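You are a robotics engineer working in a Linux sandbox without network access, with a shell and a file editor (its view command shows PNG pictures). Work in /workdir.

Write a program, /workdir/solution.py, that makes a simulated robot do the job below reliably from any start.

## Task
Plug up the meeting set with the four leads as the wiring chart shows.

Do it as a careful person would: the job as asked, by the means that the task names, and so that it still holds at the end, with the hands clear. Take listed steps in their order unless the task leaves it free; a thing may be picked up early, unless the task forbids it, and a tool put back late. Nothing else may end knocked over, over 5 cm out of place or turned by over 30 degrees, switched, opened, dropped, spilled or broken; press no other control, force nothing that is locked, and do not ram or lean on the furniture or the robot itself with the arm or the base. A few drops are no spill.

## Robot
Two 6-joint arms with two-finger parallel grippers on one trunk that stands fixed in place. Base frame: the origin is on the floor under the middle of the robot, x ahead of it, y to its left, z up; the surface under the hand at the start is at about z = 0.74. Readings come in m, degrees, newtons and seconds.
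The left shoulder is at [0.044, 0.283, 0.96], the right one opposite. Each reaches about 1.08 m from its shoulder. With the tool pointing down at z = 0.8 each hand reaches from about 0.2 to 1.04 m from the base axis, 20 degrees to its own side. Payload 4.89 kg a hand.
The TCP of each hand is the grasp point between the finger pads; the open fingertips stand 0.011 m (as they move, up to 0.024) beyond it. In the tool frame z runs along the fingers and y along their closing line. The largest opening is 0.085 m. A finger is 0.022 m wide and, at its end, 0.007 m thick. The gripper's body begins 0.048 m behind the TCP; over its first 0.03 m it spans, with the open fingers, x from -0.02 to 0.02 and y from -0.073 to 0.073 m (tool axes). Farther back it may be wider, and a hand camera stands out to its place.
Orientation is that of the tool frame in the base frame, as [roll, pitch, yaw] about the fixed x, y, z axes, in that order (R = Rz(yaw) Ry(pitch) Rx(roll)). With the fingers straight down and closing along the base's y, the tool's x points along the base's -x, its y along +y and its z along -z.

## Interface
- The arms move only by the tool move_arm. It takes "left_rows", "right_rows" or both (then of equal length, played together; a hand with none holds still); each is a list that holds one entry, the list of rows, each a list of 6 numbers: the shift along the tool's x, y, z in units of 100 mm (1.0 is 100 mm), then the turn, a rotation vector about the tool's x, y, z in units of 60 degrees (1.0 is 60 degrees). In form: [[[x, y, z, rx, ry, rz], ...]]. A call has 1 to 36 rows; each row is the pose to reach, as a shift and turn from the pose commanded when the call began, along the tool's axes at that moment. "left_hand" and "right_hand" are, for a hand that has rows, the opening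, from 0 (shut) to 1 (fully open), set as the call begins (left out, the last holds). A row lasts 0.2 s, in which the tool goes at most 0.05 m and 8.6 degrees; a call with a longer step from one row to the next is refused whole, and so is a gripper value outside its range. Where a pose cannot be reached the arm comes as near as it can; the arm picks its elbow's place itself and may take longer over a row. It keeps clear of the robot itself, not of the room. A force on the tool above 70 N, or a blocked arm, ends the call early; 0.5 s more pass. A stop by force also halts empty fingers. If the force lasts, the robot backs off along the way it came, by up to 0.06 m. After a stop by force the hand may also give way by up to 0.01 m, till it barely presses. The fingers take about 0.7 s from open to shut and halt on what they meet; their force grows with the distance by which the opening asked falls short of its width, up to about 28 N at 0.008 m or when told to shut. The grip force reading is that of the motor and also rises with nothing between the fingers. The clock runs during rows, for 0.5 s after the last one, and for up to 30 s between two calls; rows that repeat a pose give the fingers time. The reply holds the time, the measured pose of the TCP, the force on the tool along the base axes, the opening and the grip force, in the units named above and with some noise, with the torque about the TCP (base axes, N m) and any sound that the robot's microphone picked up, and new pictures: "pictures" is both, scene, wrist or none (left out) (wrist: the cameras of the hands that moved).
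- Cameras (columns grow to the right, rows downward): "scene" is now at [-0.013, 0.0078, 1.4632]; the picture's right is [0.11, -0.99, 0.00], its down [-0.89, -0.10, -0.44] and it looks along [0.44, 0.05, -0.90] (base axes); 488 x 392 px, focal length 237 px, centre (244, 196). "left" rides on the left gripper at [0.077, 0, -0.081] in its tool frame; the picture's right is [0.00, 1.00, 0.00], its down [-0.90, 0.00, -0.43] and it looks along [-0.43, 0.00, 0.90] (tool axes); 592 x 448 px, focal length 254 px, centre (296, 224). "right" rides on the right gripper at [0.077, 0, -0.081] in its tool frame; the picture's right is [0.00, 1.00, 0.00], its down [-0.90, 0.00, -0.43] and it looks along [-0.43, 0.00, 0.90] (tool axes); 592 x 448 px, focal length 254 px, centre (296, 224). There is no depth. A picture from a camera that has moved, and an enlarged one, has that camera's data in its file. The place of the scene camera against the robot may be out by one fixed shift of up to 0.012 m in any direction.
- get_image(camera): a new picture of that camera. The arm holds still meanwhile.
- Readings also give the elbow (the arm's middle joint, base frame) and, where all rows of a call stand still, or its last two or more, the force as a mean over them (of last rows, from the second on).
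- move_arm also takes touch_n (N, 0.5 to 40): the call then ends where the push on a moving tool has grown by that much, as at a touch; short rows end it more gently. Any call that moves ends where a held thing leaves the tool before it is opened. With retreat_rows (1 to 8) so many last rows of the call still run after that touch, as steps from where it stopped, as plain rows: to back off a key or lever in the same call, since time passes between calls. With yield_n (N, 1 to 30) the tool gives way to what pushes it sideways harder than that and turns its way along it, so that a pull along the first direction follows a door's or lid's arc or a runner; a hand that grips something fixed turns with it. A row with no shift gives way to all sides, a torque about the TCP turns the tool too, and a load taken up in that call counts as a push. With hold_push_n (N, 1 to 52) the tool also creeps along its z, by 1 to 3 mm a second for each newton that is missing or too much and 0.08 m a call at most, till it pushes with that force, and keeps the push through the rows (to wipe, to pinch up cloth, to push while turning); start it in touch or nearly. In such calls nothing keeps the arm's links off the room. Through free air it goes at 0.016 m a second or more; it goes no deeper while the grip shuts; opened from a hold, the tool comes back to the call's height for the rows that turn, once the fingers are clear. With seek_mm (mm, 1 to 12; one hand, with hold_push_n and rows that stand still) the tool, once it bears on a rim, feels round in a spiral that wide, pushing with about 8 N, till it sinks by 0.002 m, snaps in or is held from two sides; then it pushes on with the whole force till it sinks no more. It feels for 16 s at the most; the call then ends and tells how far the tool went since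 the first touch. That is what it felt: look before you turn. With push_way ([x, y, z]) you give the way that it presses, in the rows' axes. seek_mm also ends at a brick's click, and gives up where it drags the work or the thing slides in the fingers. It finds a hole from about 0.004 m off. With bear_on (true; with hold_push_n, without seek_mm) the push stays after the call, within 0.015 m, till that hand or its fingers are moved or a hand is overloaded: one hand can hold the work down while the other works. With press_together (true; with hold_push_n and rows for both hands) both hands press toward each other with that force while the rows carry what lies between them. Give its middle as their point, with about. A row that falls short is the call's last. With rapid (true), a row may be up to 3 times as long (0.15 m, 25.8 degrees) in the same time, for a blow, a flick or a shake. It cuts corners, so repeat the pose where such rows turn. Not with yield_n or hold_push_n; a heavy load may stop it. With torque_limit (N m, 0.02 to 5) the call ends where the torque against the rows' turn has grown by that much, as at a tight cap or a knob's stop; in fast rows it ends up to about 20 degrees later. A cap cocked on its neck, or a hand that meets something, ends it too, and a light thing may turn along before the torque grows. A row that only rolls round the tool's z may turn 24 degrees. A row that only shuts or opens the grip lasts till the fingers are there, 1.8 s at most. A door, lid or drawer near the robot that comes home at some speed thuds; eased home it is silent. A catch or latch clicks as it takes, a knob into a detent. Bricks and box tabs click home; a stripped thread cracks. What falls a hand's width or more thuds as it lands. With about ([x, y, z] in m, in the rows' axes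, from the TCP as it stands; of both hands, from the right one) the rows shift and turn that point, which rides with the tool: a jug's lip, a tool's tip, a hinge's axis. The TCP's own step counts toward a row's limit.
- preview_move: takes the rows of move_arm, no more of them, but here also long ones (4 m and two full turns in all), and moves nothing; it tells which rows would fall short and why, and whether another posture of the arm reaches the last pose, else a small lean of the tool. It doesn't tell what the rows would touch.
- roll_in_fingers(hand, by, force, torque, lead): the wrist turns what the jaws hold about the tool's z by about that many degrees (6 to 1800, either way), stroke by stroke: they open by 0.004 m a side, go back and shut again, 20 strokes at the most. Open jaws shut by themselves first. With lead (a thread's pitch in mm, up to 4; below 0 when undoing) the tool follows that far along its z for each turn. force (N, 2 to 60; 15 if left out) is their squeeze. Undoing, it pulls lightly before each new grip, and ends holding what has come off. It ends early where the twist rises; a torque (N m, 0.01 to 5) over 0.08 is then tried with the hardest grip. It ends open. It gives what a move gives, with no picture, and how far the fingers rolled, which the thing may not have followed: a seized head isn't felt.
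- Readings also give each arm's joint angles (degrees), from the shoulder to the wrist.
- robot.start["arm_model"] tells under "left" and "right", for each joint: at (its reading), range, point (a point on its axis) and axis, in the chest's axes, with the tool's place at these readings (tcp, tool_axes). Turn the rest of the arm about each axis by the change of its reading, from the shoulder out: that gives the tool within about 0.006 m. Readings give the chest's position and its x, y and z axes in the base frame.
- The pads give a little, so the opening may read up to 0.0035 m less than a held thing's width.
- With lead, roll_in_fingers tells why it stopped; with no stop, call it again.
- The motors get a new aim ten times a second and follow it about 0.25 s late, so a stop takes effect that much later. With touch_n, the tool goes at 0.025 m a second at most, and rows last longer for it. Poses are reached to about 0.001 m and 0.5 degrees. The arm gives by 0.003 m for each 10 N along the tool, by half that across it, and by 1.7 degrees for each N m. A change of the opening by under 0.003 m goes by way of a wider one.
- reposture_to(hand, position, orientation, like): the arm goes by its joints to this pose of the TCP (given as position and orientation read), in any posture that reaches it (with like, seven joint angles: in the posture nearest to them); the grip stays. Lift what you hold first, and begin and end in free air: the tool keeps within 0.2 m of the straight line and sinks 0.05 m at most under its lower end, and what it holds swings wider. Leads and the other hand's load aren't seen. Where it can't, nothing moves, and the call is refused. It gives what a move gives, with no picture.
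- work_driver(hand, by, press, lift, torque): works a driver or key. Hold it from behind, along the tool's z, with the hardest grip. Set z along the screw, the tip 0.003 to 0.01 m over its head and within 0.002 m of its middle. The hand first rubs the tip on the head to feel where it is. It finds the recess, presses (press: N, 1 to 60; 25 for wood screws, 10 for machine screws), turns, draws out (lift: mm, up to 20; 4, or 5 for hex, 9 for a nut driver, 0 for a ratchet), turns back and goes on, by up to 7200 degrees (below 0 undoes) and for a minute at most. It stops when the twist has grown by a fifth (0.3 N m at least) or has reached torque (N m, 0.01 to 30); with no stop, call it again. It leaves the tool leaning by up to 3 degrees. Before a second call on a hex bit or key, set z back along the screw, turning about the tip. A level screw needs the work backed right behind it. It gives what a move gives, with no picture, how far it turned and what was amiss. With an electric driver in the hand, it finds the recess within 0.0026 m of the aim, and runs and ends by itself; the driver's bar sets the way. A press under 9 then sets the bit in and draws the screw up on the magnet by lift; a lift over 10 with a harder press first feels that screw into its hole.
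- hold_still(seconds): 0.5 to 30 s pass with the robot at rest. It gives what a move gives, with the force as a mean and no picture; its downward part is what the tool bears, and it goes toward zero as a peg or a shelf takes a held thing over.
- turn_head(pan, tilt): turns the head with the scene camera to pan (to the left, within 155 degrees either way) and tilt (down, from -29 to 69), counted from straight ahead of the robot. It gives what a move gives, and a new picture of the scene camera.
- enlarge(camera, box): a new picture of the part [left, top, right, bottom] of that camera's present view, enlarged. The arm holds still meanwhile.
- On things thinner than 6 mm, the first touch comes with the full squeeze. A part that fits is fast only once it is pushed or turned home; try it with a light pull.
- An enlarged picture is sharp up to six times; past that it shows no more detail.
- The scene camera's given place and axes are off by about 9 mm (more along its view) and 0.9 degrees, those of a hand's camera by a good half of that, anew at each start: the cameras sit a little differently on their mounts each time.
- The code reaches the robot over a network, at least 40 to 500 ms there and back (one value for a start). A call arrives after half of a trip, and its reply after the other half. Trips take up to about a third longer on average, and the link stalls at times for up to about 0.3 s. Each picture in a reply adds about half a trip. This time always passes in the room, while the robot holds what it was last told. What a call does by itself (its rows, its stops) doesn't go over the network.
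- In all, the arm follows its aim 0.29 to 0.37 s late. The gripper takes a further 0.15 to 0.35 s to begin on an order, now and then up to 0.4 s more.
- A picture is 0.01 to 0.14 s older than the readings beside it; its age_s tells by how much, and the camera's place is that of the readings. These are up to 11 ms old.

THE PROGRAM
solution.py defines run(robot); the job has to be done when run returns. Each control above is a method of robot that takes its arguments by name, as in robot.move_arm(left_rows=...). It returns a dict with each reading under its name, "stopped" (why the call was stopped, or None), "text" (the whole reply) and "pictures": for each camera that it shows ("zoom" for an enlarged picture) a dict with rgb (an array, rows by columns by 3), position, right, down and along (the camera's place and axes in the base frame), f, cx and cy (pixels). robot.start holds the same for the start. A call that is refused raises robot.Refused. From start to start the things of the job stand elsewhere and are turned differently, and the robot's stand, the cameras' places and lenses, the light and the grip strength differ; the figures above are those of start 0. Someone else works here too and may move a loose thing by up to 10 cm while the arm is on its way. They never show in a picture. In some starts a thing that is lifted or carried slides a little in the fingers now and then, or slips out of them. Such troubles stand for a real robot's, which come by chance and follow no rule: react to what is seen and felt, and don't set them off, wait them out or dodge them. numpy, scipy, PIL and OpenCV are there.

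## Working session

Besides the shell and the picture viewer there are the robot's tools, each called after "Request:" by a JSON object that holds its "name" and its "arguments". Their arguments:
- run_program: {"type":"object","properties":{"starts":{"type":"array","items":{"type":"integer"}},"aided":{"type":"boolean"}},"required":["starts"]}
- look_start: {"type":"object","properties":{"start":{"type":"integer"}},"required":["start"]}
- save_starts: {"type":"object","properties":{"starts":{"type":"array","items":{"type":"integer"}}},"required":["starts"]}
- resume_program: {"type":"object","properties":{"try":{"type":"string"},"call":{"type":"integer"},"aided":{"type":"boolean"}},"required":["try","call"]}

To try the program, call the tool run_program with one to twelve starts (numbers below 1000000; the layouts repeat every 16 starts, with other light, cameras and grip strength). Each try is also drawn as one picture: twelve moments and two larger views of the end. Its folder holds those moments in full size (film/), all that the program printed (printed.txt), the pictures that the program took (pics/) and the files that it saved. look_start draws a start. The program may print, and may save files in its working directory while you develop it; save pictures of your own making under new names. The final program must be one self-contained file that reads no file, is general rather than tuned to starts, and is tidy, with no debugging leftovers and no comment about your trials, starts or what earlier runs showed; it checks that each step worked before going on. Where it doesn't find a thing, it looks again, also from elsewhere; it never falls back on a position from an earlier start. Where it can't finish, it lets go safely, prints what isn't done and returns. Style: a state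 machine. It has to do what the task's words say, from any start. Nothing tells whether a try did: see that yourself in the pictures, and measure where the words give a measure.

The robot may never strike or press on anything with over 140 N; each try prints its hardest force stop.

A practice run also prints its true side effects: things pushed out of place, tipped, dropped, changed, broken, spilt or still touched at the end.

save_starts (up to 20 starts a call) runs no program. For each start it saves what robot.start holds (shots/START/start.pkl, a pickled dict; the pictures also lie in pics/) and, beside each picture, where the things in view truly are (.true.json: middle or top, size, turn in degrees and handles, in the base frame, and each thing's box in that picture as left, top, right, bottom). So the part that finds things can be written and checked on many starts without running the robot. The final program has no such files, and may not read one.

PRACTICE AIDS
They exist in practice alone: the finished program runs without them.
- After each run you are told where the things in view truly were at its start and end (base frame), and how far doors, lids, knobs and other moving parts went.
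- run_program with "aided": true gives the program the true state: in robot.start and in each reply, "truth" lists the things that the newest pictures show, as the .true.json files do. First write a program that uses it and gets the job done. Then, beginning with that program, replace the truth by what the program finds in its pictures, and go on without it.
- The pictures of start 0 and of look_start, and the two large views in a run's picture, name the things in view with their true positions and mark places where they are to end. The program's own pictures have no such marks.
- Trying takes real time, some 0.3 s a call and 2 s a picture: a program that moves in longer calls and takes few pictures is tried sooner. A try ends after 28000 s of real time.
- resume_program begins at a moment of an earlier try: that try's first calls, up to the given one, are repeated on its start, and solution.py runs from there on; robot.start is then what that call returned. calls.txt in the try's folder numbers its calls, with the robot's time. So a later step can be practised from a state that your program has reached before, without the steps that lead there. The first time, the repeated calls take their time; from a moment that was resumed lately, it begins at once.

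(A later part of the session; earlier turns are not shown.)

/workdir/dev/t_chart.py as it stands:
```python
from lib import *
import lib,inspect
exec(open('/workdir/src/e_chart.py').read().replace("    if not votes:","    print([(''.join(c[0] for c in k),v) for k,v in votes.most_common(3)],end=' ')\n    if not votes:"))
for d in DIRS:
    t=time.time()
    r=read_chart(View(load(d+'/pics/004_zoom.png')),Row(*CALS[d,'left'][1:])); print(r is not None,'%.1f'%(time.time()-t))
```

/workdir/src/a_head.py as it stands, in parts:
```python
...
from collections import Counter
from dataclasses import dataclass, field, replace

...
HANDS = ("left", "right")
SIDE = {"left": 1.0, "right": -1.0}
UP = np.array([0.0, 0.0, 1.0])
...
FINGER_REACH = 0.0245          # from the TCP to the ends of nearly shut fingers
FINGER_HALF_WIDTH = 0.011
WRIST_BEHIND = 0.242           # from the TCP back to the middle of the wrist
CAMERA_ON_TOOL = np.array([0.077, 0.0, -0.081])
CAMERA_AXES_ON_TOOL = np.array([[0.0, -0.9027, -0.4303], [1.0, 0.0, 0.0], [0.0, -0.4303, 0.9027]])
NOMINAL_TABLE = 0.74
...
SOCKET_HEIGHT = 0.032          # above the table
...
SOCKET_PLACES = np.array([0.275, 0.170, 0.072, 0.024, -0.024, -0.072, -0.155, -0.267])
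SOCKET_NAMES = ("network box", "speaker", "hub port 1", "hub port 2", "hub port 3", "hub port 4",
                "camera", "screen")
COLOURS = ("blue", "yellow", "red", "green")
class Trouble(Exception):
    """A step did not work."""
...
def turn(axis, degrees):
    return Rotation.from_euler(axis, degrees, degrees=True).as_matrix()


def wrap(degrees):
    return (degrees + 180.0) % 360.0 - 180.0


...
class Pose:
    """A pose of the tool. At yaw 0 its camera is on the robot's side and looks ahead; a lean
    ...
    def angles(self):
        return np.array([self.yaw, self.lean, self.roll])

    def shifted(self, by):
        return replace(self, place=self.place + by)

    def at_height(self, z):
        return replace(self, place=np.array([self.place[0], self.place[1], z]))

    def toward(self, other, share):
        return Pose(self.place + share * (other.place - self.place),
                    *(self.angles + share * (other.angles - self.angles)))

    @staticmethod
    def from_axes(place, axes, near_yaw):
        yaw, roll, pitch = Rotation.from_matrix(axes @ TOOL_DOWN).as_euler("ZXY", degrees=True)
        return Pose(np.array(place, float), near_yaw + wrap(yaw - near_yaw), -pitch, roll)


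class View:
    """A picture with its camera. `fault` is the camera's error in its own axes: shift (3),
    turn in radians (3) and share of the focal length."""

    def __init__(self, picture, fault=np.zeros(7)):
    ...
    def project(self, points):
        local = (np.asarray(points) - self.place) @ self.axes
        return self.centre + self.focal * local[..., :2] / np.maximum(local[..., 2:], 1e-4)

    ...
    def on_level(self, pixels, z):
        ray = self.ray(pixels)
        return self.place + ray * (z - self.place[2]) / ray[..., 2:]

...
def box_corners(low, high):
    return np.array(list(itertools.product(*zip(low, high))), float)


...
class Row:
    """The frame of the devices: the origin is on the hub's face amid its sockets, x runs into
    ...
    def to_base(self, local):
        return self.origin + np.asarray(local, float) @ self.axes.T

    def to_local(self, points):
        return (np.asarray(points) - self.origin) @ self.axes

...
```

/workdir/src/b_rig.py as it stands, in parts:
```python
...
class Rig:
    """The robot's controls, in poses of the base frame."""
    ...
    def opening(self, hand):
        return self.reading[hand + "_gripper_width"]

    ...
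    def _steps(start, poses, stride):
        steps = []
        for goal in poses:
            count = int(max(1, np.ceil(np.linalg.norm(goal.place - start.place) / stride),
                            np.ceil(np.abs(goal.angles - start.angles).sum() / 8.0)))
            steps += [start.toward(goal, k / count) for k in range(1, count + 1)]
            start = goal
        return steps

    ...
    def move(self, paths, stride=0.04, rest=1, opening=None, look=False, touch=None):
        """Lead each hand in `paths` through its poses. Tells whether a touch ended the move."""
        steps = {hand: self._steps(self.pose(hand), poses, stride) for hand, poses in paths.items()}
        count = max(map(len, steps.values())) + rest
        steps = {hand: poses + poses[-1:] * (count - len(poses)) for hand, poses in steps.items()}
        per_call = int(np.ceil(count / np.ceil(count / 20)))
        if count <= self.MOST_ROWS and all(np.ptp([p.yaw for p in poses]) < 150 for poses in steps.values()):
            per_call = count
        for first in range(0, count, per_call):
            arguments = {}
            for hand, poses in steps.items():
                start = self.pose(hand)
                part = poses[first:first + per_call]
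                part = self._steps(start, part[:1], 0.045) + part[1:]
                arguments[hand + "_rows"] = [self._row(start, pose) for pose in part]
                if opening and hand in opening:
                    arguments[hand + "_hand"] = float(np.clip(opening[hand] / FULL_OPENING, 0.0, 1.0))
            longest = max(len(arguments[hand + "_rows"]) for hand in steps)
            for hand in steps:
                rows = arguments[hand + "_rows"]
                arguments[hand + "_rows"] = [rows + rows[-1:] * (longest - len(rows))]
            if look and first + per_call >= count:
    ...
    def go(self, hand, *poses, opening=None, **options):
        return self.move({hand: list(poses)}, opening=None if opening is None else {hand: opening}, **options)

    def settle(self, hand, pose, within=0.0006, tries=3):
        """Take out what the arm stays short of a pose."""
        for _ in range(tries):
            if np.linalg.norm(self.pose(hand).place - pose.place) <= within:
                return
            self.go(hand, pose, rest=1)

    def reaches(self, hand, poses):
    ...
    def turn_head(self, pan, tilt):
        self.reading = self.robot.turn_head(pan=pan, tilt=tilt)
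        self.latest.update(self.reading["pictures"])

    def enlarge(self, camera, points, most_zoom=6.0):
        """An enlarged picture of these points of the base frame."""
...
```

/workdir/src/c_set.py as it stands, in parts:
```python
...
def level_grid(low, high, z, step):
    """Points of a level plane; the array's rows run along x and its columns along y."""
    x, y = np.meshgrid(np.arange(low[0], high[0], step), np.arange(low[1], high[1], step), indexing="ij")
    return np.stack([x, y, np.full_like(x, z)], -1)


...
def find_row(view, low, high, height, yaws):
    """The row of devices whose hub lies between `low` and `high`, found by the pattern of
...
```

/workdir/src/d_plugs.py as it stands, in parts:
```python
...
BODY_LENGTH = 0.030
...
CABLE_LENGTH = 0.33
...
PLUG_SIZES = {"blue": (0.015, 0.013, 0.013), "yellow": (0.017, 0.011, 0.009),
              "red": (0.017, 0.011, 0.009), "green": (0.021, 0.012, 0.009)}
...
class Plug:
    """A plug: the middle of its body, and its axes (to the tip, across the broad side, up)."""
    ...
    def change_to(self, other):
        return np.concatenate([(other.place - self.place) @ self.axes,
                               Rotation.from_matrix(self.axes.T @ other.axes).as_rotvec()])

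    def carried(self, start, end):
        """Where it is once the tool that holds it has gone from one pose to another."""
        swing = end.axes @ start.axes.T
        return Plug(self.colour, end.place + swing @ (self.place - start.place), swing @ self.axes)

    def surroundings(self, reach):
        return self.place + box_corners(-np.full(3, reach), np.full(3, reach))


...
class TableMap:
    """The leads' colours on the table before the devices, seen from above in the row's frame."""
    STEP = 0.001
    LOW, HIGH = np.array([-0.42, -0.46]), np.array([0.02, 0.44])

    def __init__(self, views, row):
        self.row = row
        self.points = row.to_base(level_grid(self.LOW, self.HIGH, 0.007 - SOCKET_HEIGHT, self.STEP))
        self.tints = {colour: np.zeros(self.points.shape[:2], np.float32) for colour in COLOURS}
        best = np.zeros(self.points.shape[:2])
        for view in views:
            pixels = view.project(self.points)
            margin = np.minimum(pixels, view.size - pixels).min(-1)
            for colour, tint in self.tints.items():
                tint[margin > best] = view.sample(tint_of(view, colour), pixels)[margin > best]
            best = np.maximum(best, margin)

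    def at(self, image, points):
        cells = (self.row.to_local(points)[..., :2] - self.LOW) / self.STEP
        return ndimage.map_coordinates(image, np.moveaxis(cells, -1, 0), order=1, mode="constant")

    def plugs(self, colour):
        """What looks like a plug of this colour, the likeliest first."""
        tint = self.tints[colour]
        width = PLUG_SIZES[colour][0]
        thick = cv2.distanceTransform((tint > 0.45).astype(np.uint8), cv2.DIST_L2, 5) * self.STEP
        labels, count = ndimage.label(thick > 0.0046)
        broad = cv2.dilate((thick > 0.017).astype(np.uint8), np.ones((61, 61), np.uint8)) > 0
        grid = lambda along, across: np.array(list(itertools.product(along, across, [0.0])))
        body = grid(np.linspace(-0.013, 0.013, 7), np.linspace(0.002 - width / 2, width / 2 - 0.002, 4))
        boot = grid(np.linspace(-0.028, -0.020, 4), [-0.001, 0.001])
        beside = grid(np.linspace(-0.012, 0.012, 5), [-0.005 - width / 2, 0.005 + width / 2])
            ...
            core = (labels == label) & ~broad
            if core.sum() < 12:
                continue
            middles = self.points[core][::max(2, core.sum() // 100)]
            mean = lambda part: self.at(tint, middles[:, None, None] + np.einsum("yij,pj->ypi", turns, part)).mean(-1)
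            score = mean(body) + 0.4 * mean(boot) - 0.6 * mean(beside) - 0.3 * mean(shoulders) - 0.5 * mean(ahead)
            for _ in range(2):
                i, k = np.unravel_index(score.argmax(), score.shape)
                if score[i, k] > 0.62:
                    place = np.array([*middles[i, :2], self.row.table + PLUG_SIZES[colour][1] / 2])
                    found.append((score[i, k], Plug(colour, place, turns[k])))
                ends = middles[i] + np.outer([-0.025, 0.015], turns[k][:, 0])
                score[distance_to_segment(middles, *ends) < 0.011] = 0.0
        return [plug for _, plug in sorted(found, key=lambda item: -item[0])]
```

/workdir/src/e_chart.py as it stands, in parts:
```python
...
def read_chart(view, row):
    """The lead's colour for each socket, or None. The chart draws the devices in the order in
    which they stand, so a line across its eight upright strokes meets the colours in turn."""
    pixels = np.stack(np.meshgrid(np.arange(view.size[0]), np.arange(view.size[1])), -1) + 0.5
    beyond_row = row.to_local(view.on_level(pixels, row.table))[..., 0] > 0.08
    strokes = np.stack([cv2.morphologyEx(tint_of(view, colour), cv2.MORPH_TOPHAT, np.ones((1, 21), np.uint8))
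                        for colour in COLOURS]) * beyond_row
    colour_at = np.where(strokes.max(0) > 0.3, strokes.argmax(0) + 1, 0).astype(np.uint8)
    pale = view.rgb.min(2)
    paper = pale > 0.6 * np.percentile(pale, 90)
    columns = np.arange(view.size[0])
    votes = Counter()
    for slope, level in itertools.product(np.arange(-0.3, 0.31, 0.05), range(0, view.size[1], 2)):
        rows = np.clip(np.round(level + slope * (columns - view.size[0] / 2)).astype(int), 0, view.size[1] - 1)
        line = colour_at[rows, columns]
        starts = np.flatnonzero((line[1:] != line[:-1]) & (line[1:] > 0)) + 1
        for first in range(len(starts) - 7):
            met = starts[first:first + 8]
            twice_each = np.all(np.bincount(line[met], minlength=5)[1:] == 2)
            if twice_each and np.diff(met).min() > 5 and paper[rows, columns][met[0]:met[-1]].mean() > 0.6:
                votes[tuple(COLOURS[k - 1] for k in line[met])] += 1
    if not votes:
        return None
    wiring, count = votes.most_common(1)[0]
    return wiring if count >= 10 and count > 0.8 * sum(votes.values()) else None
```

```bash
cd /workdir && python3 - <<'E'
s=open('src/e_chart.py').read()
s=s.replace('''            if twice_each and np.diff(met).min() > 5 and paper[rows, columns][met[0]:met[-1]].mean() > 0.6:
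''','''            evenly = np.diff(met).max() < 3.5 * np.diff(met).min()
            if twice_each and evenly and paper[rows, columns][met[0]:met[-1]].mean() > 0.6:
''').replace("count > 0.8 * sum","count > 0.7 * sum")
open('src/e_chart.py','w').write(s)

s=open('src/b_rig.py').read()
s=s.replace('''    @staticmethod
    def _steps(start, poses, stride):
        steps = []
        for goal in poses:
            count = int(max(1, np.ceil(np.linalg.norm(goal.place - start.place) / stride),
                            np.ceil(np.abs(goal.angles - start.angles).sum() / 8.0)))
            steps += [start.toward(goal, k / count) for k in range(1, count + 1)]
            start = goal
        return steps
''','''    def stretch(self, hand, pose):
        """The level way from an arm's upright first axis to its wrist."""
        axis = self.robot.start["arm_model"][hand]["point"][0]
        return (pose.place - WRIST_BEHIND * pose.axes[:, 2] - axis) * [1.0, 1.0, 0.0]

    def _steps(self, hand, start, poses, stride, swing=8.0):
        """Short steps through the poses that keep the wrist away from the arm's own axis."""
        steps = []
        for goal in poses:
            count = int(max(1, np.ceil(np.linalg.norm(goal.place - start.place) / stride),
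                            np.ceil(np.abs(goal.angles - start.angles).sum() / swing)))
            least = min(0.33, *(np.linalg.norm(self.stretch(hand, end)) for end in (start, goal)))
            for k in range(1, count + 1):
                step = start.toward(goal, k / count)
                way = self.stretch(hand, step)
                steps.append(step.shifted(way * max(0.0, least / np.linalg.norm(way) - 1.0)))
            start = goal
        return steps
''')
s=s.replace("self._steps(self.pose(hand), poses, stride)","self._steps(hand, self.pose(hand), poses, stride)")
s=s.replace("self._steps(start, part[:1], 0.045)","self._steps(hand, start, part[:1], 0.048, 8.5)")
s=s.replace('''        steps = []
        for goal in poses:
            last = steps[-1] if steps else start
            count = int(max(1, np.ceil(abs(goal.yaw - last.yaw) / 60.0)))
            steps += [last.toward(goal, k / count) for k in range(1, count + 1)]
''','''        steps = self._steps(hand, start, poses, 0.12, 45.0)
''')
open('src/b_rig.py','w').write(s)

s=open('src/d_plugs.py').read()
s=s.replace('''    LOW, HIGH = np.array([-0.42, -0.46]), np.array([0.02, 0.44])

    def __init__(self, views, row):
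        self.row = row
        self.points = row.to_base(level_grid(self.LOW, self.HIGH, 0.007 - SOCKET_HEIGHT, self.STEP))
''','''
    def __init__(self, views, row, low=(-0.36, -0.42), high=(0.02, 0.42)):
        self.views, self.row, self.low = views, row, np.array(low)
        self.points = row.to_base(level_grid(low, high, 0.007 - SOCKET_HEIGHT, self.STEP))
''').replace("self.LOW","self.low")
s=s.replace('''    def plugs(self, colour):
        """What looks like a plug of this colour, the likeliest first."""
''','''    def cover(self, points, colours=COLOURS):
        """The share of these points that leads of these colours lie on."""
        return float(np.mean(np.max([self.at(self.tints[colour], points) for colour in colours], 0) > 0.45))

    def plugs(self, colour, besides):
        """What looks like a plug of this colour, the likeliest first, besides the known ones."""
        known = [view.on_level(view.project(plug.place), self.points[0, 0, 2])
                 for plug in besides if plug.colour == colour for view in self.views]
''')
s=s.replace('''                if score[i, k] > 0.62:
''','''                if score[i, k] > 0.62 and all(np.linalg.norm(middles[i] - place) > 0.02 for place in known):
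''')
open('src/d_plugs.py','w').write(s)
E
cat > src/f_plan.py <<'E'
# ---------------------------------------------------------------- planning

PARK = {hand: Pose(np.array([0.40, 0.55 * SIDE[hand], 1.08])) for hand in HANDS}
TRAVEL_HEIGHT = 0.19           # of the TCP above the table: the fingers clear every device
CARRY_HEIGHT = 0.062           # of a carried plug above the table
STAND_OFF = 0.008              # of a plug's tip from its socket while it is lined up


def aim(target, yaw, lean, distance):
    """The pose in which a hand's camera looks straight at a point from this far."""
    axes = Pose(np.zeros(3), yaw, lean).axes
    camera = target - distance * (axes @ CAMERA_AXES_ON_TOOL)[:, 2]
    return Pose(camera - axes @ CAMERA_ON_TOOL, yaw, lean)


def plug_at(row, socket, colour, gap=None):
    """A plug in line with a socket: home, or with its tip this far before the face."""
    plug = Plug(colour, row.sockets()[socket], row.axes)
    return replace(plug, place=plug.along(-BODY_LENGTH / 2 if gap is None else -plug.nose - gap))


def grip_on(plug, lean, table):
    """The pose that takes a plug by its narrow sides, leaning this much against its axis."""
    yaw, dip, _ = plug.angles
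    pose = Pose(plug.along(-0.002), yaw, lean - dip)
    pose = pose.shifted((0.003 - FINGER_REACH) * pose.axes[:, 2])
    lowest = pose.place[2] + FINGER_REACH * pose.axes[2, 2] - FINGER_HALF_WIDTH * abs(pose.axes[2, 0])
    return pose.shifted(UP * max(0.0, table + 0.0015 - lowest))


def pose_that_brings(plug, pose, goal):
    """The pose that brings a plug, now held at `pose`, to `goal`."""
    swing = goal.axes @ plug.axes.T
    return Pose.from_axes(goal.place + swing @ (pose.place - plug.place), swing @ pose.axes, goal.angles[0])


def between_fingers(plug, pose):
    """A plug as the shut fingers set it: midway between them and square to them."""
    across = pose.axes[:, 1]
    forward = plug.axes[:, 0] - (plug.axes[:, 0] @ across) * across
    forward /= np.linalg.norm(forward)
    place = plug.place - ((plug.place - pose.place) @ across) * across
    return Plug(plug.colour, place, np.stack([forward, across, np.cross(forward, across)], 1))


def carry_path(plug, grip, row, goal):
    """Poses that lift a plug, take it over the other leads and lower it to `goal`."""
    height = row.table + CARRY_HEIGHT
    lifted = grip.shifted(UP * max(0.01, height - plug.place[2]))
    backed = lifted.shifted(-row.axes[:, 0] * max(0.0, row.to_local(plug.place)[0] + 0.05))
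    end = pose_that_brings(plug, grip, goal)
    over = end.shifted(UP * (height - goal.place[2]) - row.axes[:, 0] * max(0.0, row.to_local(goal.place)[0] + 0.05))
    return [lifted, backed, over, end]


def cable_between(one, other):
    """About how the cable runs between two plugs of a lead."""
    share = np.linspace(0.0, 1.0, 40)[:, None]
    weights = [(1 - share) ** 3, 3 * share * (1 - share) ** 2, 3 * share ** 2 * (1 - share), share ** 3]
    tail = BODY_LENGTH / 2
    for handle in np.arange(0.04, 0.30, 0.01):
        guides = [one.along(-tail), one.along(-tail - handle), other.along(-tail - handle), other.along(-tail)]
        curve = sum(weight * guide for weight, guide in zip(weights, guides))
        if np.linalg.norm(np.diff(curve, axis=0), axis=1).sum() >= CABLE_LENGTH:
            break
    return curve


def finger_marks(plug, play):
    """Points of the table under both fingers when they stand this far from a plug's sides."""
    across = plug.width / 2 + np.linspace(0.0035, play + 0.008, 5)
    local = np.array(list(itertools.product(np.linspace(-0.014, 0.010, 9), [*across, *-across], [0.0])))
    return plug.place + local @ turn("z", plug.angles[0]).T


@dataclass
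class Plan:
    plug: Plug
    socket: int
    hand: str = None
    lean: float = 15.0


E
cat > src/g_job.py <<'E'
# ---------------------------------------------------------------- the job

class State(Enum):
    FIND_SET = auto()
    READ_CHART = auto()
    CALIBRATE = auto()
    SURVEY = auto()
    CHOOSE = auto()
    INSPECT = auto()
    GRASP = auto()
    CARRY = auto()
    ALIGN = auto()
    PUSH = auto()
    RELEASE = auto()
    RECOVER = auto()
    FINISH = auto()


class Job:
    """The state machine. Each state is the method of its name and gives the next state."""
    HEAD_POSES = ((0, 52), (12, 48), (-12, 56), (0, 42))
    # Yaw, lean, distance and place along the row for each look at the sockets.
    SOCKET_LOOKS = ((0, 20, 0.30, 0.0), (35, 15, 0.22, 0.05), (30, 35, 0.20, 0.0), (0, 35, 0.17, 0.0),
                    (-30, 35, 0.20, 0.0), (-35, 15, 0.22, -0.05), (0, 8, 0.20, 0.0))
    MOST_ROUNDS = 16

    def __init__(self, robot):
        self.rig = Rig(robot)
        self.row = None
        self.rows = {}
        self.wiring = None
        self.seated = set()
        self.table = None
        self.loose = {}
        self.plan = None
        self.held = None
        self.rounds = 0
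        self.failures = Counter()

    def run(self):
        state = State.FIND_SET
        while state:
            try:
                state = getattr(self, state.name.lower())()
            except Trouble as trouble:
                print(f"{state.name.lower()}: {trouble}")
                state = State.RECOVER if self.plan and state is not State.RECOVER else None

    # -------- shared steps

    def park(self):
        paths = {}
        for hand in HANDS:
            pose = self.rig.pose(hand)
            if np.linalg.norm(pose.place - PARK[hand].place) > 0.02:
                paths[hand] = [pose.at_height(max(pose.place[2], NOMINAL_TABLE + TRAVEL_HEIGHT)), PARK[hand]]
        if paths:
            self.rig.move(paths, stride=0.045, rest=0)

    def seated_plugs(self, row):
        return [plug_at(row, socket, self.wiring[socket]) for socket in self.seated]

    def held_plug(self):
        plug, pose = self.held
        return plug.carried(pose, self.rig.pose(self.plan.hand))

    # -------- states

    def find_set(self):
        self.rig.move({hand: [self.rig.pose(hand).at_height(1.1), PARK[hand]] for hand in HANDS})
        height = NOMINAL_TABLE + SOCKET_HEIGHT
        for pan, tilt in self.HEAD_POSES:
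            self.rig.turn_head(pan, tilt)
            view = self.rig.enlarge("scene", box_corners([0.38, -0.5, height], [0.8, 0.42, height]))
            self.row = find_row(view, (0.35, -0.3), (0.8, 0.2), height, np.arange(-15.0, 15.1, 0.75))
            if self.row:
                return State.READ_CHART
        raise Trouble("the devices are not to be seen")

    def read_chart(self):
        behind_row = [[0.1, 0.38, 0.0], [0.1, -0.38, 0.0], [0.25, 0.38, 0.25], [0.25, -0.38, 0.25], [0.42, 0.0, 0.25]]
        self.wiring = read_chart(self.rig.enlarge("scene", self.row.to_base(behind_row)), self.row)
        if not self.wiring:
            raise Trouble("the chart cannot be read")
        return State.CALIBRATE

    def calibrate(self):
        rig = self.rig
        for hand in HANDS:
            row, pictures = self.row, []
            for yaw, lean, distance, along in self.SOCKET_LOOKS:
                target = row.to_base([0.0, along * SIDE[hand], 0.0])
                rig.go(hand, aim(target, row.yaw + yaw * SIDE[hand], lean, distance), rest=2, look=True)
                pictures.append(rig.latest[hand])
                if len(pictures) == 1:
                    row = find_row(rig.view(hand), row.origin[:2] - 0.05, row.origin[:2] + 0.05, row.origin[2],
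                                   row.yaw + np.arange(-4.0, 4.1, 1.0)) or row
            result = calibrate(pictures, row)
            if not result:
                raise Trouble("the pictures of the sockets do not agree")
            rig.fault[hand], self.rows[hand] = result
            self.park()
        true = Row(np.mean([row.origin for row in self.rows.values()], 0), np.mean([row.yaw for row in self.rows.values()]))
        scene, swing = rig.view("scene"), true.axes @ self.row.axes.T
        shift = true.origin + swing @ (scene.place - self.row.origin) - scene.place
        rig.fault["scene"] = np.array([*shift @ scene.axes, *Rotation.from_matrix(swing).as_rotvec() @ scene.axes, 0.0])
        self.row = true
        return State.SURVEY

    def survey(self):
        self.plan = None
        self.park()
        views = [self.rig.enlarge("scene", self.row.to_base(box_corners([-0.30, low, -SOCKET_HEIGHT], [0.0, high, 0.01])))
                 for low, high in ((-0.03, 0.38), (-0.38, 0.03))]
        self.table = TableMap(views, self.row)
        seated = self.seated_plugs(self.row)
        self.loose = {colour: self.table.plugs(colour, seated)[:2 - sum(plug.colour == colour for plug in seated)]
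                      for colour in COLOURS}
        self.rounds += 1
        if len(self.seated) == len(self.wiring) or self.rounds > self.MOST_ROUNDS:
            return State.FINISH
        return State.CHOOSE

    def pairings(self):
        """Each loose plug with the socket that it should go to, and the lead's other plug."""
        for colour, plugs in self.loose.items():
            sockets = [k for k, wanted in enumerate(self.wiring) if wanted == colour]
            free = [k for k in sockets if k not in self.seated]
            if len(plugs) == 2:
                ahead = plugs[0].axes[:, 0] + plugs[1].axes[:, 0] + 0.5 * self.row.axes[:, 0]
                left, right = sorted(plugs, key=lambda plug: -plug.place @ np.cross(UP, ahead))
                yield left, free[0], right
                yield right, free[1], left
            elif plugs and len(free) == 1:
                yield plugs[0], free[0], plug_at(self.row, sum(sockets) - free[0], colour)
            elif plugs:
                yield plugs[0], min(free, key=lambda k: np.linalg.norm(self.row.sockets()[k] - plugs[0].place)), None

    def cost(self, plug, socket, partner):
        home = plug_at(self.row, socket, plug.colour)
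        cable = cable_between(home, partner or plug)
        others = [other for plugs in self.loose.values() for other in plugs if other.colour != plug.colour]
        gaps = np.array([np.linalg.norm((cable - other.place)[:, :2], axis=1).min() for other in others])
        buried = np.clip((0.035 - gaps) / 0.02, 0.0, 1.0).sum()
        crowded = min(1.0, 8 * self.table.cover(finger_marks(plug, 0.005)))
        first = len(self.loose[plug.colour]) == 2
        drag = np.linalg.norm(home.place - plug.place) if first else 0.0
        return 3.0 * crowded + 2.0 * buried + 5.0 * drag + 1.5 * self.failures[socket]

    def choose(self):
        for plug, socket, _ in sorted(self.pairings(), key=lambda pairing: self.cost(*pairing)):
            hands = HANDS if SOCKET_PLACES[socket] > 0 else HANDS[::-1]
            for lean, hand in itertools.product((15.0, 10.0), hands):
                row = self.rows[hand]
                grip = grip_on(plug, lean, row.table)
                path = [self.over(plug), grip, *carry_path(plug, grip, row, plug_at(row, socket, plug.colour))]
                if all(0.31 < np.linalg.norm(self.rig.stretch(hand, pose)) < 0.87 for pose in path) and self.rig.reaches(hand, path):
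                    self.plan = Plan(plug, socket, hand, lean)
                    return State.INSPECT
        raise Trouble("no loose plug is in reach")

    def over(self, plug):
        return Pose(plug.place, plug.angles[0]).at_height(self.row.table + TRAVEL_HEIGHT)

    def inspect(self):
        rig, plan = self.rig, self.plan
        hand, row = plan.hand, self.rows[plan.hand]
        rig.go(hand, self.over(plan.plug), opening=plan.plug.width + 0.012, stride=0.045, rest=2)
        above = rig.enlarge(hand, plan.plug.surroundings(0.04))
        middle = row.to_local(plan.plug.place)[:2]
        table = TableMap([above], row, middle - 0.07, middle + 0.07)
        near = [plug for plug in table.plugs(plan.plug.colour, self.seated_plugs(row))
                if np.linalg.norm(plug.place - plan.plug.place) < 0.03]
        if not near:
            raise Trouble("the plug is not where it was")
        spread = np.array([0.01, 0.01, 0.004, 10.0, 5.0, 20.0])
        plug, share = fit_plug([above], near[0], spread)
        rig.go(hand, grip_on(plug, plan.lean, row.table).shifted(0.04 * UP), rest=2)
        close = rig.enlarge(hand, plug.surroundings(0.025))
        plan.plug, share = fit_plug([above, close], near[0], spread, start=plug)
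        if share < 0.45:
            raise Trouble("the plug does not show clearly")
        return State.GRASP

    def grasp(self):
        rig, plan = self.rig, self.plan
        hand, plug = plan.hand, plan.plug
        grip = grip_on(plug, plan.lean, self.rows[hand].table)
        rig.go(hand, grip.shifted(0.02 * UP), rest=0)
        rig.go(hand, grip, touch=8.0)
        rig.settle(hand, grip, within=0.001)
        rig.go(hand, grip, opening=0.0, rest=4)
        if abs(rig.opening(hand) - plug.width) > 0.002:
            raise Trouble(f"the fingers shut to {rig.opening(hand) * 1000:.1f} mm")
        self.held = between_fingers(plug, rig.pose(hand)), rig.pose(hand)
        self.measure_held()
        return State.CARRY

    def measure_held(self):
        hand = self.plan.hand
        plug = self.held_plug()
        view = self.rig.enlarge(hand, [*plug.surroundings(0.018), plug.along(0.05)])
        plug, share = fit_plug([view], plug, np.array([0.003, 0.001, 0.002, 0.5, 5.0, 0.5]))
        if share < 0.5:
            raise Trouble("the plug is not in the fingers as it should be")
        self.seen = plug, view
        return plug, view

    def carry(self):
        rig, plan = self.rig, self.plan
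        hand, row = plan.hand, self.rows[plan.hand]
        goal = plug_at(row, plan.socket, plan.plug.colour, STAND_OFF)
        rig.go(hand, *carry_path(self.held_plug(), rig.pose(hand), row, goal), stride=0.025, rest=2)
        if abs(rig.opening(hand) - plan.plug.width) > 0.002:
            raise Trouble("the plug has slipped out")
        return State.ALIGN

    def align(self):
        rig, plan = self.rig, self.plan
        hand, row = plan.hand, self.rows[plan.hand]
        plug, view = self.measure_held()
        goal = plug_at(row, plan.socket, plan.plug.colour, STAND_OFF)
        self.ready = pose_that_brings(self.held_plug(), rig.pose(hand), goal)
        rig.settle(hand, self.ready)
        return State.PUSH

    def push(self):
        rig, plan = self.rig, self.plan
        hand, row = plan.hand, self.rows[plan.hand]
        tip = PLUG_SIZES[plan.plug.colour][2]
        rig.heard = ""
        rig.go(hand, self.ready.shifted((STAND_OFF + tip + 0.006) * row.axes[:, 0]), stride=0.003, touch=20.0)
        if "snap" not in rig.heard:
            rig.go(hand, self.ready)
            raise Trouble("the plug did not go home")
        self.seated.add(plan.socket)
        return State.RELEASE

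    def release(self):
        rig, hand = self.rig, self.plan.hand
        rig.go(hand, rig.pose(hand), opening=self.plan.plug.width + 0.010, rest=4)
        pose = rig.pose(hand)
        rig.go(hand, pose.shifted(0.03 * UP - 0.005 * self.row.axes[:, 0]), rest=0)
        self.held = None
        return State.SURVEY

    def recover(self):
        self.failures[self.plan.socket] += 1
        return State.RELEASE

    def finish(self):
        missing = [SOCKET_NAMES[k] for k in range(len(SOCKET_NAMES)) if k not in self.seated]
        print("Not plugged: " + ", ".join(missing) if missing else "All eight plugs are home.")


def run(robot):
    Job(robot).run()
E
sed -i 's/^from dataclasses import dataclass, field, replace$/from dataclasses import dataclass, replace\nfrom enum import Enum, auto/' src/a_head.py
cat > dev/hook.py <<'E'


# ======== development hook
import time as _time, traceback as _tb
np.set_printoptions(suppress=True, linewidth=200, precision=4)
_LOG = None
_J = {}
def log(*a):
    global _LOG
    if _LOG is None: _LOG = open('log.txt', 'w')
    print(*a, file=_LOG, flush=True)
def _pl(p, row=None):
    row = row or _J['job'].row
    return '%s %s %s' % (p.colour, np.round(row.to_local(p.place) * 1000, 1), np.round(p.angles, 1))
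_fit0 = fit_plug
def fit_plug(views, guess, spread, *a, **k):
    p, sh = _fit0(views, guess, spread, *a, **k)
    c = guess.change_to(p)
    log('      fit n=%d %s share %.2f  change %s %s' % (len(views), _pl(p), sh, np.round(c[:3] * 1000, 1), np.round(np.degrees(c[3:]), 1)))
    return p, sh
class _Spy:
    def __init__(self, robot):
        self.r = robot; self.n = 0; self.t = 0; self.truth = robot.start.get('truth')
    def __getattr__(self, name):
        f = getattr(self.r, name)
        if not callable(f) or name == 'Refused': return f
        def g(**k):
            rep = f(**k); self.n += 1; self.t = rep.get('t', self.t)
            if name == 'move_arm':
                s = '    #%d t%.1f' % (self.n, self.t)
                for h in HANDS:
                    if h + '_rows' in k:
                        P = np.array(rep[h + '_position']); row = _J['job'].rows.get(h) or _J['job'].row
                        s += ' %s n%d %s %s F%s w%.1f g%.0f' % (h[0], len(k[h + '_rows'][0]), np.round((row.to_local(P) if row else P) * 1000, 1), rep[h + '_orientation'], rep.get(h + '_mean force', rep[h + '_ft_force']), rep[h + '_gripper_width'] * 1000, rep[h + '_finger_force'])
                s += ' ' + ' '.join('%s=%s' % (a, b) for a, b in k.items() if not a.endswith('_rows') and a != 'pictures')
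                for l in rep['text'].splitlines():
                    if l.startswith('heard') or 'reach' in l or 'seek' in l or 'felt' in l: s += ' | ' + l[:200]
                if rep['stopped']: s += ' | ' + rep['stopped'][:110]
                log(s)
            elif name == 'preview_move':
                log('    #%d preview %s' % (self.n, rep['text'][:200].replace('\n', ' ') if 'fall short' in rep['text'] else 'ok'))
            else:
                log('    #%d %s %s' % (self.n, name, k.get('camera', '')))
            if rep.get('truth') and name == 'enlarge' and _J['job'].plan:
                j = _J['job']
                for x in rep['truth']:
                    if x['name'] == j.plan.plug.colour + ' plug':
                        log('      truth', np.round(j.row.to_local(x['centre']) * 1000), 'yaw', wrap(x['yaw'] + 90), 'tilt', x['tilt'], x['foot_top_z'])
            return rep
        return g
def _wrap(name):
    f = getattr(Job, name)
    def g(self):
        t = _time.process_time(); log('%s (t=%.0f)' % (name.upper(), self.rig.robot.t))
        try: r = f(self)
        except Trouble as e: log('  !! ', e); raise
        if name == 'survey':
            log('  seated', sorted(self.seated))
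            for ps in self.loose.values():
                for p in ps: log('  loose', _pl(p))
        if name == 'choose' and self.plan:
            log('  costs', [(p[1], round(self.cost(*p), 1)) for p in self.pairings()])
            log('  plan', _pl(self.plan.plug), {k: v for k, v in vars(self.plan).items() if k not in ('plug', 'goal')})
        if name == 'calibrate':
            for h in self.rows: log('  ', h, self.rows[h], self.rig.fault[h])
            import pickle; pickle.dump((self.rig.fault, {h: (r.origin, r.yaw) for h, r in self.rows.items()}, self.wiring), open('cal.pkl', 'wb'))
        if _time.process_time() - t > 3: log('  cpu %.1f' % (_time.process_time() - t))
        return r
    setattr(Job, name, g)
for _s in State: _wrap(_s.name.lower())
def run(robot):
    job = _J['job'] = Job(_Spy(robot))
    try: job.run()
    except Exception: log(_tb.format_exc()); raise
E
cat > build.sh <<'E'
#!/bin/bash
cd /workdir
cat src/*.py > solution.py
for f in "$@"; do cat dev/$f.py >> solution.py; done
python3 -m py_compile solution.py && wc -l solution.py
E
chmod +x build.sh && ./build.sh hook && cd dev && python3 t_chart.py | head -20
```

```text
1052 solution.py
[('bybyrgrg', 109)] True 0.4
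[('bybyrgrg', 125)] True 0.3
[('bybyrgrg', 118)] True 0.3
[('bybyrgrg', 124)] True 0.3
[('bybyrgrg', 123)] True 0.3
[('bybyrgrg', 125)] True 0.3
[('bybyrgrg', 121)] True 0.3
[('bybyrgrg', 116)] True 0.4
[('bybyrgrg', 124)] True 0.3
[('bybyrgrg', 114)] True 0.3
[('bybyrgrg', 120)] True 0.4
[('bybyrgrg', 111)] True 0.3
[('bybyrgrg', 107)] True 0.3
[('bybyrgrg', 116)] True 0.3
[('bybyrgrg', 115)] True 0.4
[('bybyrgrg', 113)] True 0.5
```

Request:
{"name": "run_program", "arguments": {"starts": [0,3,4], "aided": true}}

```text
start 0: the program ran to its end; ended at 1877 s after 1036 calls; force stops 0; side effects: none; picture: runs/011_start0/film.png
truly, at the start (base frame, m): blue lead middle [0.317, 0.065, 0.743]; blue plug middle [0.415, 0.101, 0.746], turned -85.0 degrees; blue plug middle [0.423, 0.011, 0.746], turned -85.0 degrees; yellow lead middle [0.237, 0.23, 0.743]; yellow plug middle [0.335, 0.28, 0.745], turned -87.0 degrees; yellow plug middle [0.34, 0.19, 0.745], turned -87.0 degrees; red lead middle [0.275, -0.165, 0.743]; red plug middle [0.385, -0.177, 0.745], turned -120.0 degrees; red plug middle [0.34, -0.255, 0.745], turned -120.0 degrees; green lead middle [0.236, -0.083, 0.745]; green plug middle [0.302, 0.006, 0.746], turned -60.0 degrees; green plug middle [0.347, -0.072, 0.746], turned -61.0 degrees; wiring chart middle [0.683, 0.0, 0.873], turned -103.0 degrees; grey travel mouse middle [0.51, -0.395, 0.751], turned -82.0 degrees
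truly, at the end (base frame, m): blue lead middle [0.331, 0.139, 0.751]; blue plug middle [0.411, 0.109, 0.746], turned -121.0 degrees; blue plug middle [0.436, 0.097, 0.772], turned -90.0 degrees; yellow lead middle [0.31, 0.125, 0.75]; yellow plug middle [0.341, 0.269, 0.745], turned -36.0 degrees; yellow plug middle [0.434, 0.049, 0.772], turned -90.0 degrees; red lead middle [0.373, -0.043, 0.765]; red plug middle [0.435, 0.001, 0.772], turned -90.0 degrees; red plug middle [0.434, -0.13, 0.772], turned -90.0 degrees; green lead middle [0.351, -0.126, 0.762]; green plug middle [0.434, -0.047, 0.772], turned -90.0 degrees; green plug middle [0.434, -0.243, 0.772], turned -90.0 degrees; blue mailer back wall middle [0.433, -0.6, 0.741], turned to -0.0 degrees (shut 90.0, open 0.0); blue mailer left back ear middle [0.432, -0.479, 0.741], turned to 0.0 degrees (shut 90.0, open 0.0); blue mailer middle [0.343, -0.6, 0.741], turned -90.0 degrees; blue mailer left outer wall middle [0.343, -0.47, 0.741], turned to -0.0 degrees (shut 90.0, open 0.0)
truly, parts that move: blue mailer back wall turns from 90 (shut) to 0 (open) degrees: -0 at the start, -0 to -0 on the way, -0 at the end; blue mailer left back ear turns from 90 (shut) to 0 (open) degrees: 0 at the start, 0 to 0 on the way, 0 at the end; blue mailer left outer wall turns from 90 (shut) to 0 (open) degrees: -0 at the start, -0 to -0 on the way, -0 at the end; blue mailer left inner wall turns from 90 (shut) to 0 (open) degrees: 0 at the start, 0 to 0 on the way, 0 at the end; blue mailer left wall top turns from 90 (shut) to 0 (open) degrees: 0 at the start, 0 to 0 on the way, 0 at the end
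ell short
release: the arm fell short
release: the arm fell short
release: the arm fell short
release: the arm fell short
release: the arm fell short
release: the arm fell short
release: the arm fell short
release: the arm fell short
release: the arm fell short
release: the arm fell short
release: the arm fell short
release: the arm fell short
release: the arm fell short
release: the arm fell short
release: the arm fell short
release: the arm fell short
release: the arm fell short
release: the arm fell short
release: the arm fell short
release: the arm fell short
release: the arm fell short
release: the arm fell short
release: the arm fell short
release: the arm fell short
release: the arm fell short
release: the arm fell short
release: the arm fell short
release: the arm fell short
release: the arm fell short
release: the arm fell short
release: the arm fell short
release: the arm fell short
release: the arm fell short
release: the arm fell short
release: the arm fell short
release: the arm fell short
release: the arm fell short
release: the arm fell short
release: the arm fell short
release: the arm fell short
release: the arm fell short
release: the arm fell short
release: the arm fell short
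release: the arm fell short
release: the arm fell short
release: the arm fell short
release: the arm fell short
release: the arm fell short
release: the arm fell short
release: the arm fell short
release: the arm fell short
release: the arm fell short
release: the arm fell short
release: the arm fell short
release: the arm fell short
release: the arm fell short
release: the arm fell short
release: the arm fell short
release: the arm fell short
release: the arm fell short
release: the arm fell short
release: the arm fell short
release: the arm fell short
release: the arm fell short
release: the arm fell short
release: the arm fell short
release: the arm fell short
release: the arm fell short
release: the arm fell short
release: the arm fell short
release: the arm fell short
release: the arm fell short
release: the arm fell short
release: the arm fell short
release: the arm fell short
inspect: the plug does not show clearly
inspect: the plug does not show clearly
inspect: the plug does not show clearly
inspect: the plug does not show clearly
inspect: the plug does not show clearly
inspect: the plug is not where it was
inspect: the plug does not show clearly
inspect: the plug does not show clearly
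inspect: the plug is not where it was
Not plugged: network box, speaker

start 3: the program ran to its end; ended at 311 s after 198 calls; force stops 0; side effects: none; picture: runs/011_start3/film.png
truly, at the start (base frame, m): blue lead middle [0.462, 0.025, 0.743]; blue plug middle [0.554, 0.089, 0.746], turned -79.0 degrees; blue plug middle [0.572, 0.001, 0.746], turned -79.0 degrees; yellow lead middle [0.45, 0.201, 0.743]; yellow plug middle [0.555, 0.235, 0.745], turned -96.0 degrees; yellow plug middle [0.546, 0.145, 0.745], turned -96.0 degrees; red lead middle [0.454, -0.262, 0.743]; red plug middle [0.564, -0.253, 0.745], turned -109.0 degrees; red plug middle [0.535, -0.338, 0.745], turned -109.0 degrees; green lead middle [0.46, -0.119, 0.743]; green plug middle [0.561, -0.074, 0.746], turned -90.0 degrees; green plug middle [0.562, -0.164, 0.746], turned -90.0 degrees; grey travel mouse middle [0.71, -0.445, 0.751], turned -82.0 degrees; blue mailer left inner wall middle [0.543, -0.451, 0.741], turned to 0.0 degrees (shut 90.0, open 0.0); blue mailer left wall top middle [0.543, -0.485, 0.741], turned to 0.0 degrees (shut 90.0, open 0.0); blue mailer left back ear middle [0.632, -0.529, 0.741], turned to 0.0 degrees (shut 90.0, open 0.0)
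truly, at the end (base frame, m): blue lead middle [0.545, 0.147, 0.761]; blue plug middle [0.636, 0.25, 0.773], turned -89.0 degrees; blue plug middle [0.636, 0.047, 0.772], turned -90.0 degrees; yellow lead middle [0.538, 0.073, 0.758]; yellow plug middle [0.634, -0.001, 0.773], turned -91.0 degrees; red lead middle [0.574, -0.094, 0.766]; red plug middle [0.634, -0.049, 0.772], turned -89.0 degrees; red plug middle [0.634, -0.18, 0.772], turned -90.0 degrees; green lead middle [0.55, -0.177, 0.762]; green plug middle [0.635, -0.097, 0.772], turned -90.0 degrees; green plug middle [0.635, -0.293, 0.772], turned -90.0 degrees; blue mailer left front ear middle [0.453, -0.529, 0.741], turned to -0.0 degrees (shut 90.0, open 0.0); blue mailer front wall middle [0.452, -0.65, 0.741], turned to 0.0 degrees (shut 90.0, open 0.0); blue mailer left outer wall middle [0.543, -0.52, 0.741], turned to -0.0 degrees (shut 90.0, open 0.0); blue mailer left wall top middle [0.543, -0.485, 0.741], turned to 0.0 degrees (shut 90.0, open 0.0); blue mailer middle [0.543, -0.65, 0.741], turned -90.0 degrees
truly, parts that move: blue mailer left inner wall turns from 90 (shut) to 0 (open) degrees: 0 at the start, 0 to 0 on the way, 0 at the end; blue mailer left wall top turns from 90 (shut) to 0 (open) degrees: 0 at the start, 0 to 0 on the way, 0 at the end; blue mailer left back ear turns from 90 (shut) to 0 (open) degrees: 0 at the start, 0 to 0 on the way, 0 at the end; blue mailer left front ear turns from 90 (shut) to 0 (open) degrees: -0 at the start, -0 to -0 on the way, -0 at the end; blue mailer front wall turns from 90 (shut) to 0 (open) degrees: 0 at the start, 0 to 0 on the way, 0 at the end; blue mailer left outer wall turns from 90 (shut) to 0 (open) degrees: -0 at the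 start, -0 to -0 on the way, -0 at the end
push: the plug did not go home
All eight plugs are home.

start 4: the program ran to its end; ended at 326 s after 216 calls; force stops 0; side effects: none; picture: runs/011_start4/film.png
truly, at the start (base frame, m): blue lead middle [0.415, 0.112, 0.743]; blue plug middle [0.524, 0.145, 0.746], turned -97.0 degrees; blue plug middle [0.51, 0.056, 0.746], turned -94.0 degrees; yellow lead middle [0.358, 0.124, 0.744]; yellow plug middle [0.442, 0.193, 0.745], turned -78.0 degrees; yellow plug middle [0.47, 0.105, 0.746], turned -75.0 degrees; red lead middle [0.364, -0.091, 0.743]; red plug middle [0.467, -0.048, 0.745], turned -92.0 degrees; red plug middle [0.464, -0.138, 0.745], turned -91.0 degrees; green lead middle [0.348, -0.034, 0.744]; green plug middle [0.454, -0.002, 0.746], turned -97.0 degrees; green plug middle [0.442, -0.092, 0.746], turned -97.0 degrees; wiring chart middle [0.786, 0.067, 0.873], turned -85.0 degrees; grey travel mouse middle [0.61, -0.395, 0.751], turned -82.0 degrees; blue mailer left inner wall middle [0.443, -0.401, 0.741], turned to 0.0 degrees (shut 90.0, open 0.0); blue mailer left wall top middle [0.443, -0.435, 0.741], turned to 0.0 degrees (shut 90.0, open 0.0)
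truly, at the end (base frame, m): blue lead middle [0.441, 0.202, 0.766]; blue plug middle [0.536, 0.3, 0.771], turned -89.0 degrees; blue plug middle [0.532, 0.098, 0.772], turned -91.0 degrees; yellow lead middle [0.358, 0.202, 0.748]; yellow plug middle [0.534, 0.195, 0.772], turned -90.0 degrees; yellow plug middle [0.245, 0.177, 0.646], turned 159.0 degrees; red lead middle [0.437, -0.065, 0.757]; red plug middle [0.534, 0.001, 0.772], turned -90.0 degrees; red plug middle [0.535, -0.13, 0.772], turned -90.0 degrees; green lead middle [0.444, -0.145, 0.76]; green plug middle [0.534, -0.047, 0.772], turned -90.0 degrees; green plug middle [0.534, -0.243, 0.772], turned -90.0 degrees; blue mailer middle [0.443, -0.6, 0.741], turned -90.0 degrees; blue mailer front wall middle [0.352, -0.6, 0.741], turned to 0.0 degrees (shut 90.0, open 0.0); blue mailer left front ear middle [0.353, -0.479, 0.741], turned to -0.0 degrees (shut 90.0, open 0.0); blue mailer left outer wall middle [0.443, -0.47, 0.741], turned to -0.0 degrees (shut 90.0, open 0.0)
truly, parts that move: blue mailer left inner wall turns from 90 (shut) to 0 (open) degrees: 0 at the start, 0 to 0 on the way, 0 at the end; blue mailer left wall top turns from 90 (shut) to 0 (open) degrees: 0 at the start, 0 to 0 on the way, 0 at the end; blue mailer front wall turns from 90 (shut) to 0 (open) degrees: 0 at the start, 0 to 0 on the way, 0 at the end; blue mailer left front ear turns from 90 (shut) to 0 (open) degrees: -0 at the start, -0 to -0 on the way, -0 at the end; blue mailer left outer wall turns from 90 (shut) to 0 (open) degrees: -0 at the start, -0 to -0 on the way, -0 at the end; blue mailer left back ear turns from 90 (shut) to 0 (open) degrees: 0 at the start, 0 to 0 on the way, 0 at the end
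push: the plug did not go home
inspect: the plug is not where it was
inspect: the plug is not where it was
carry: stopped in row 6 (left hand): the held thing left the tool; the commanded pose is now the measured one
choose: no loose plug is in reach
```

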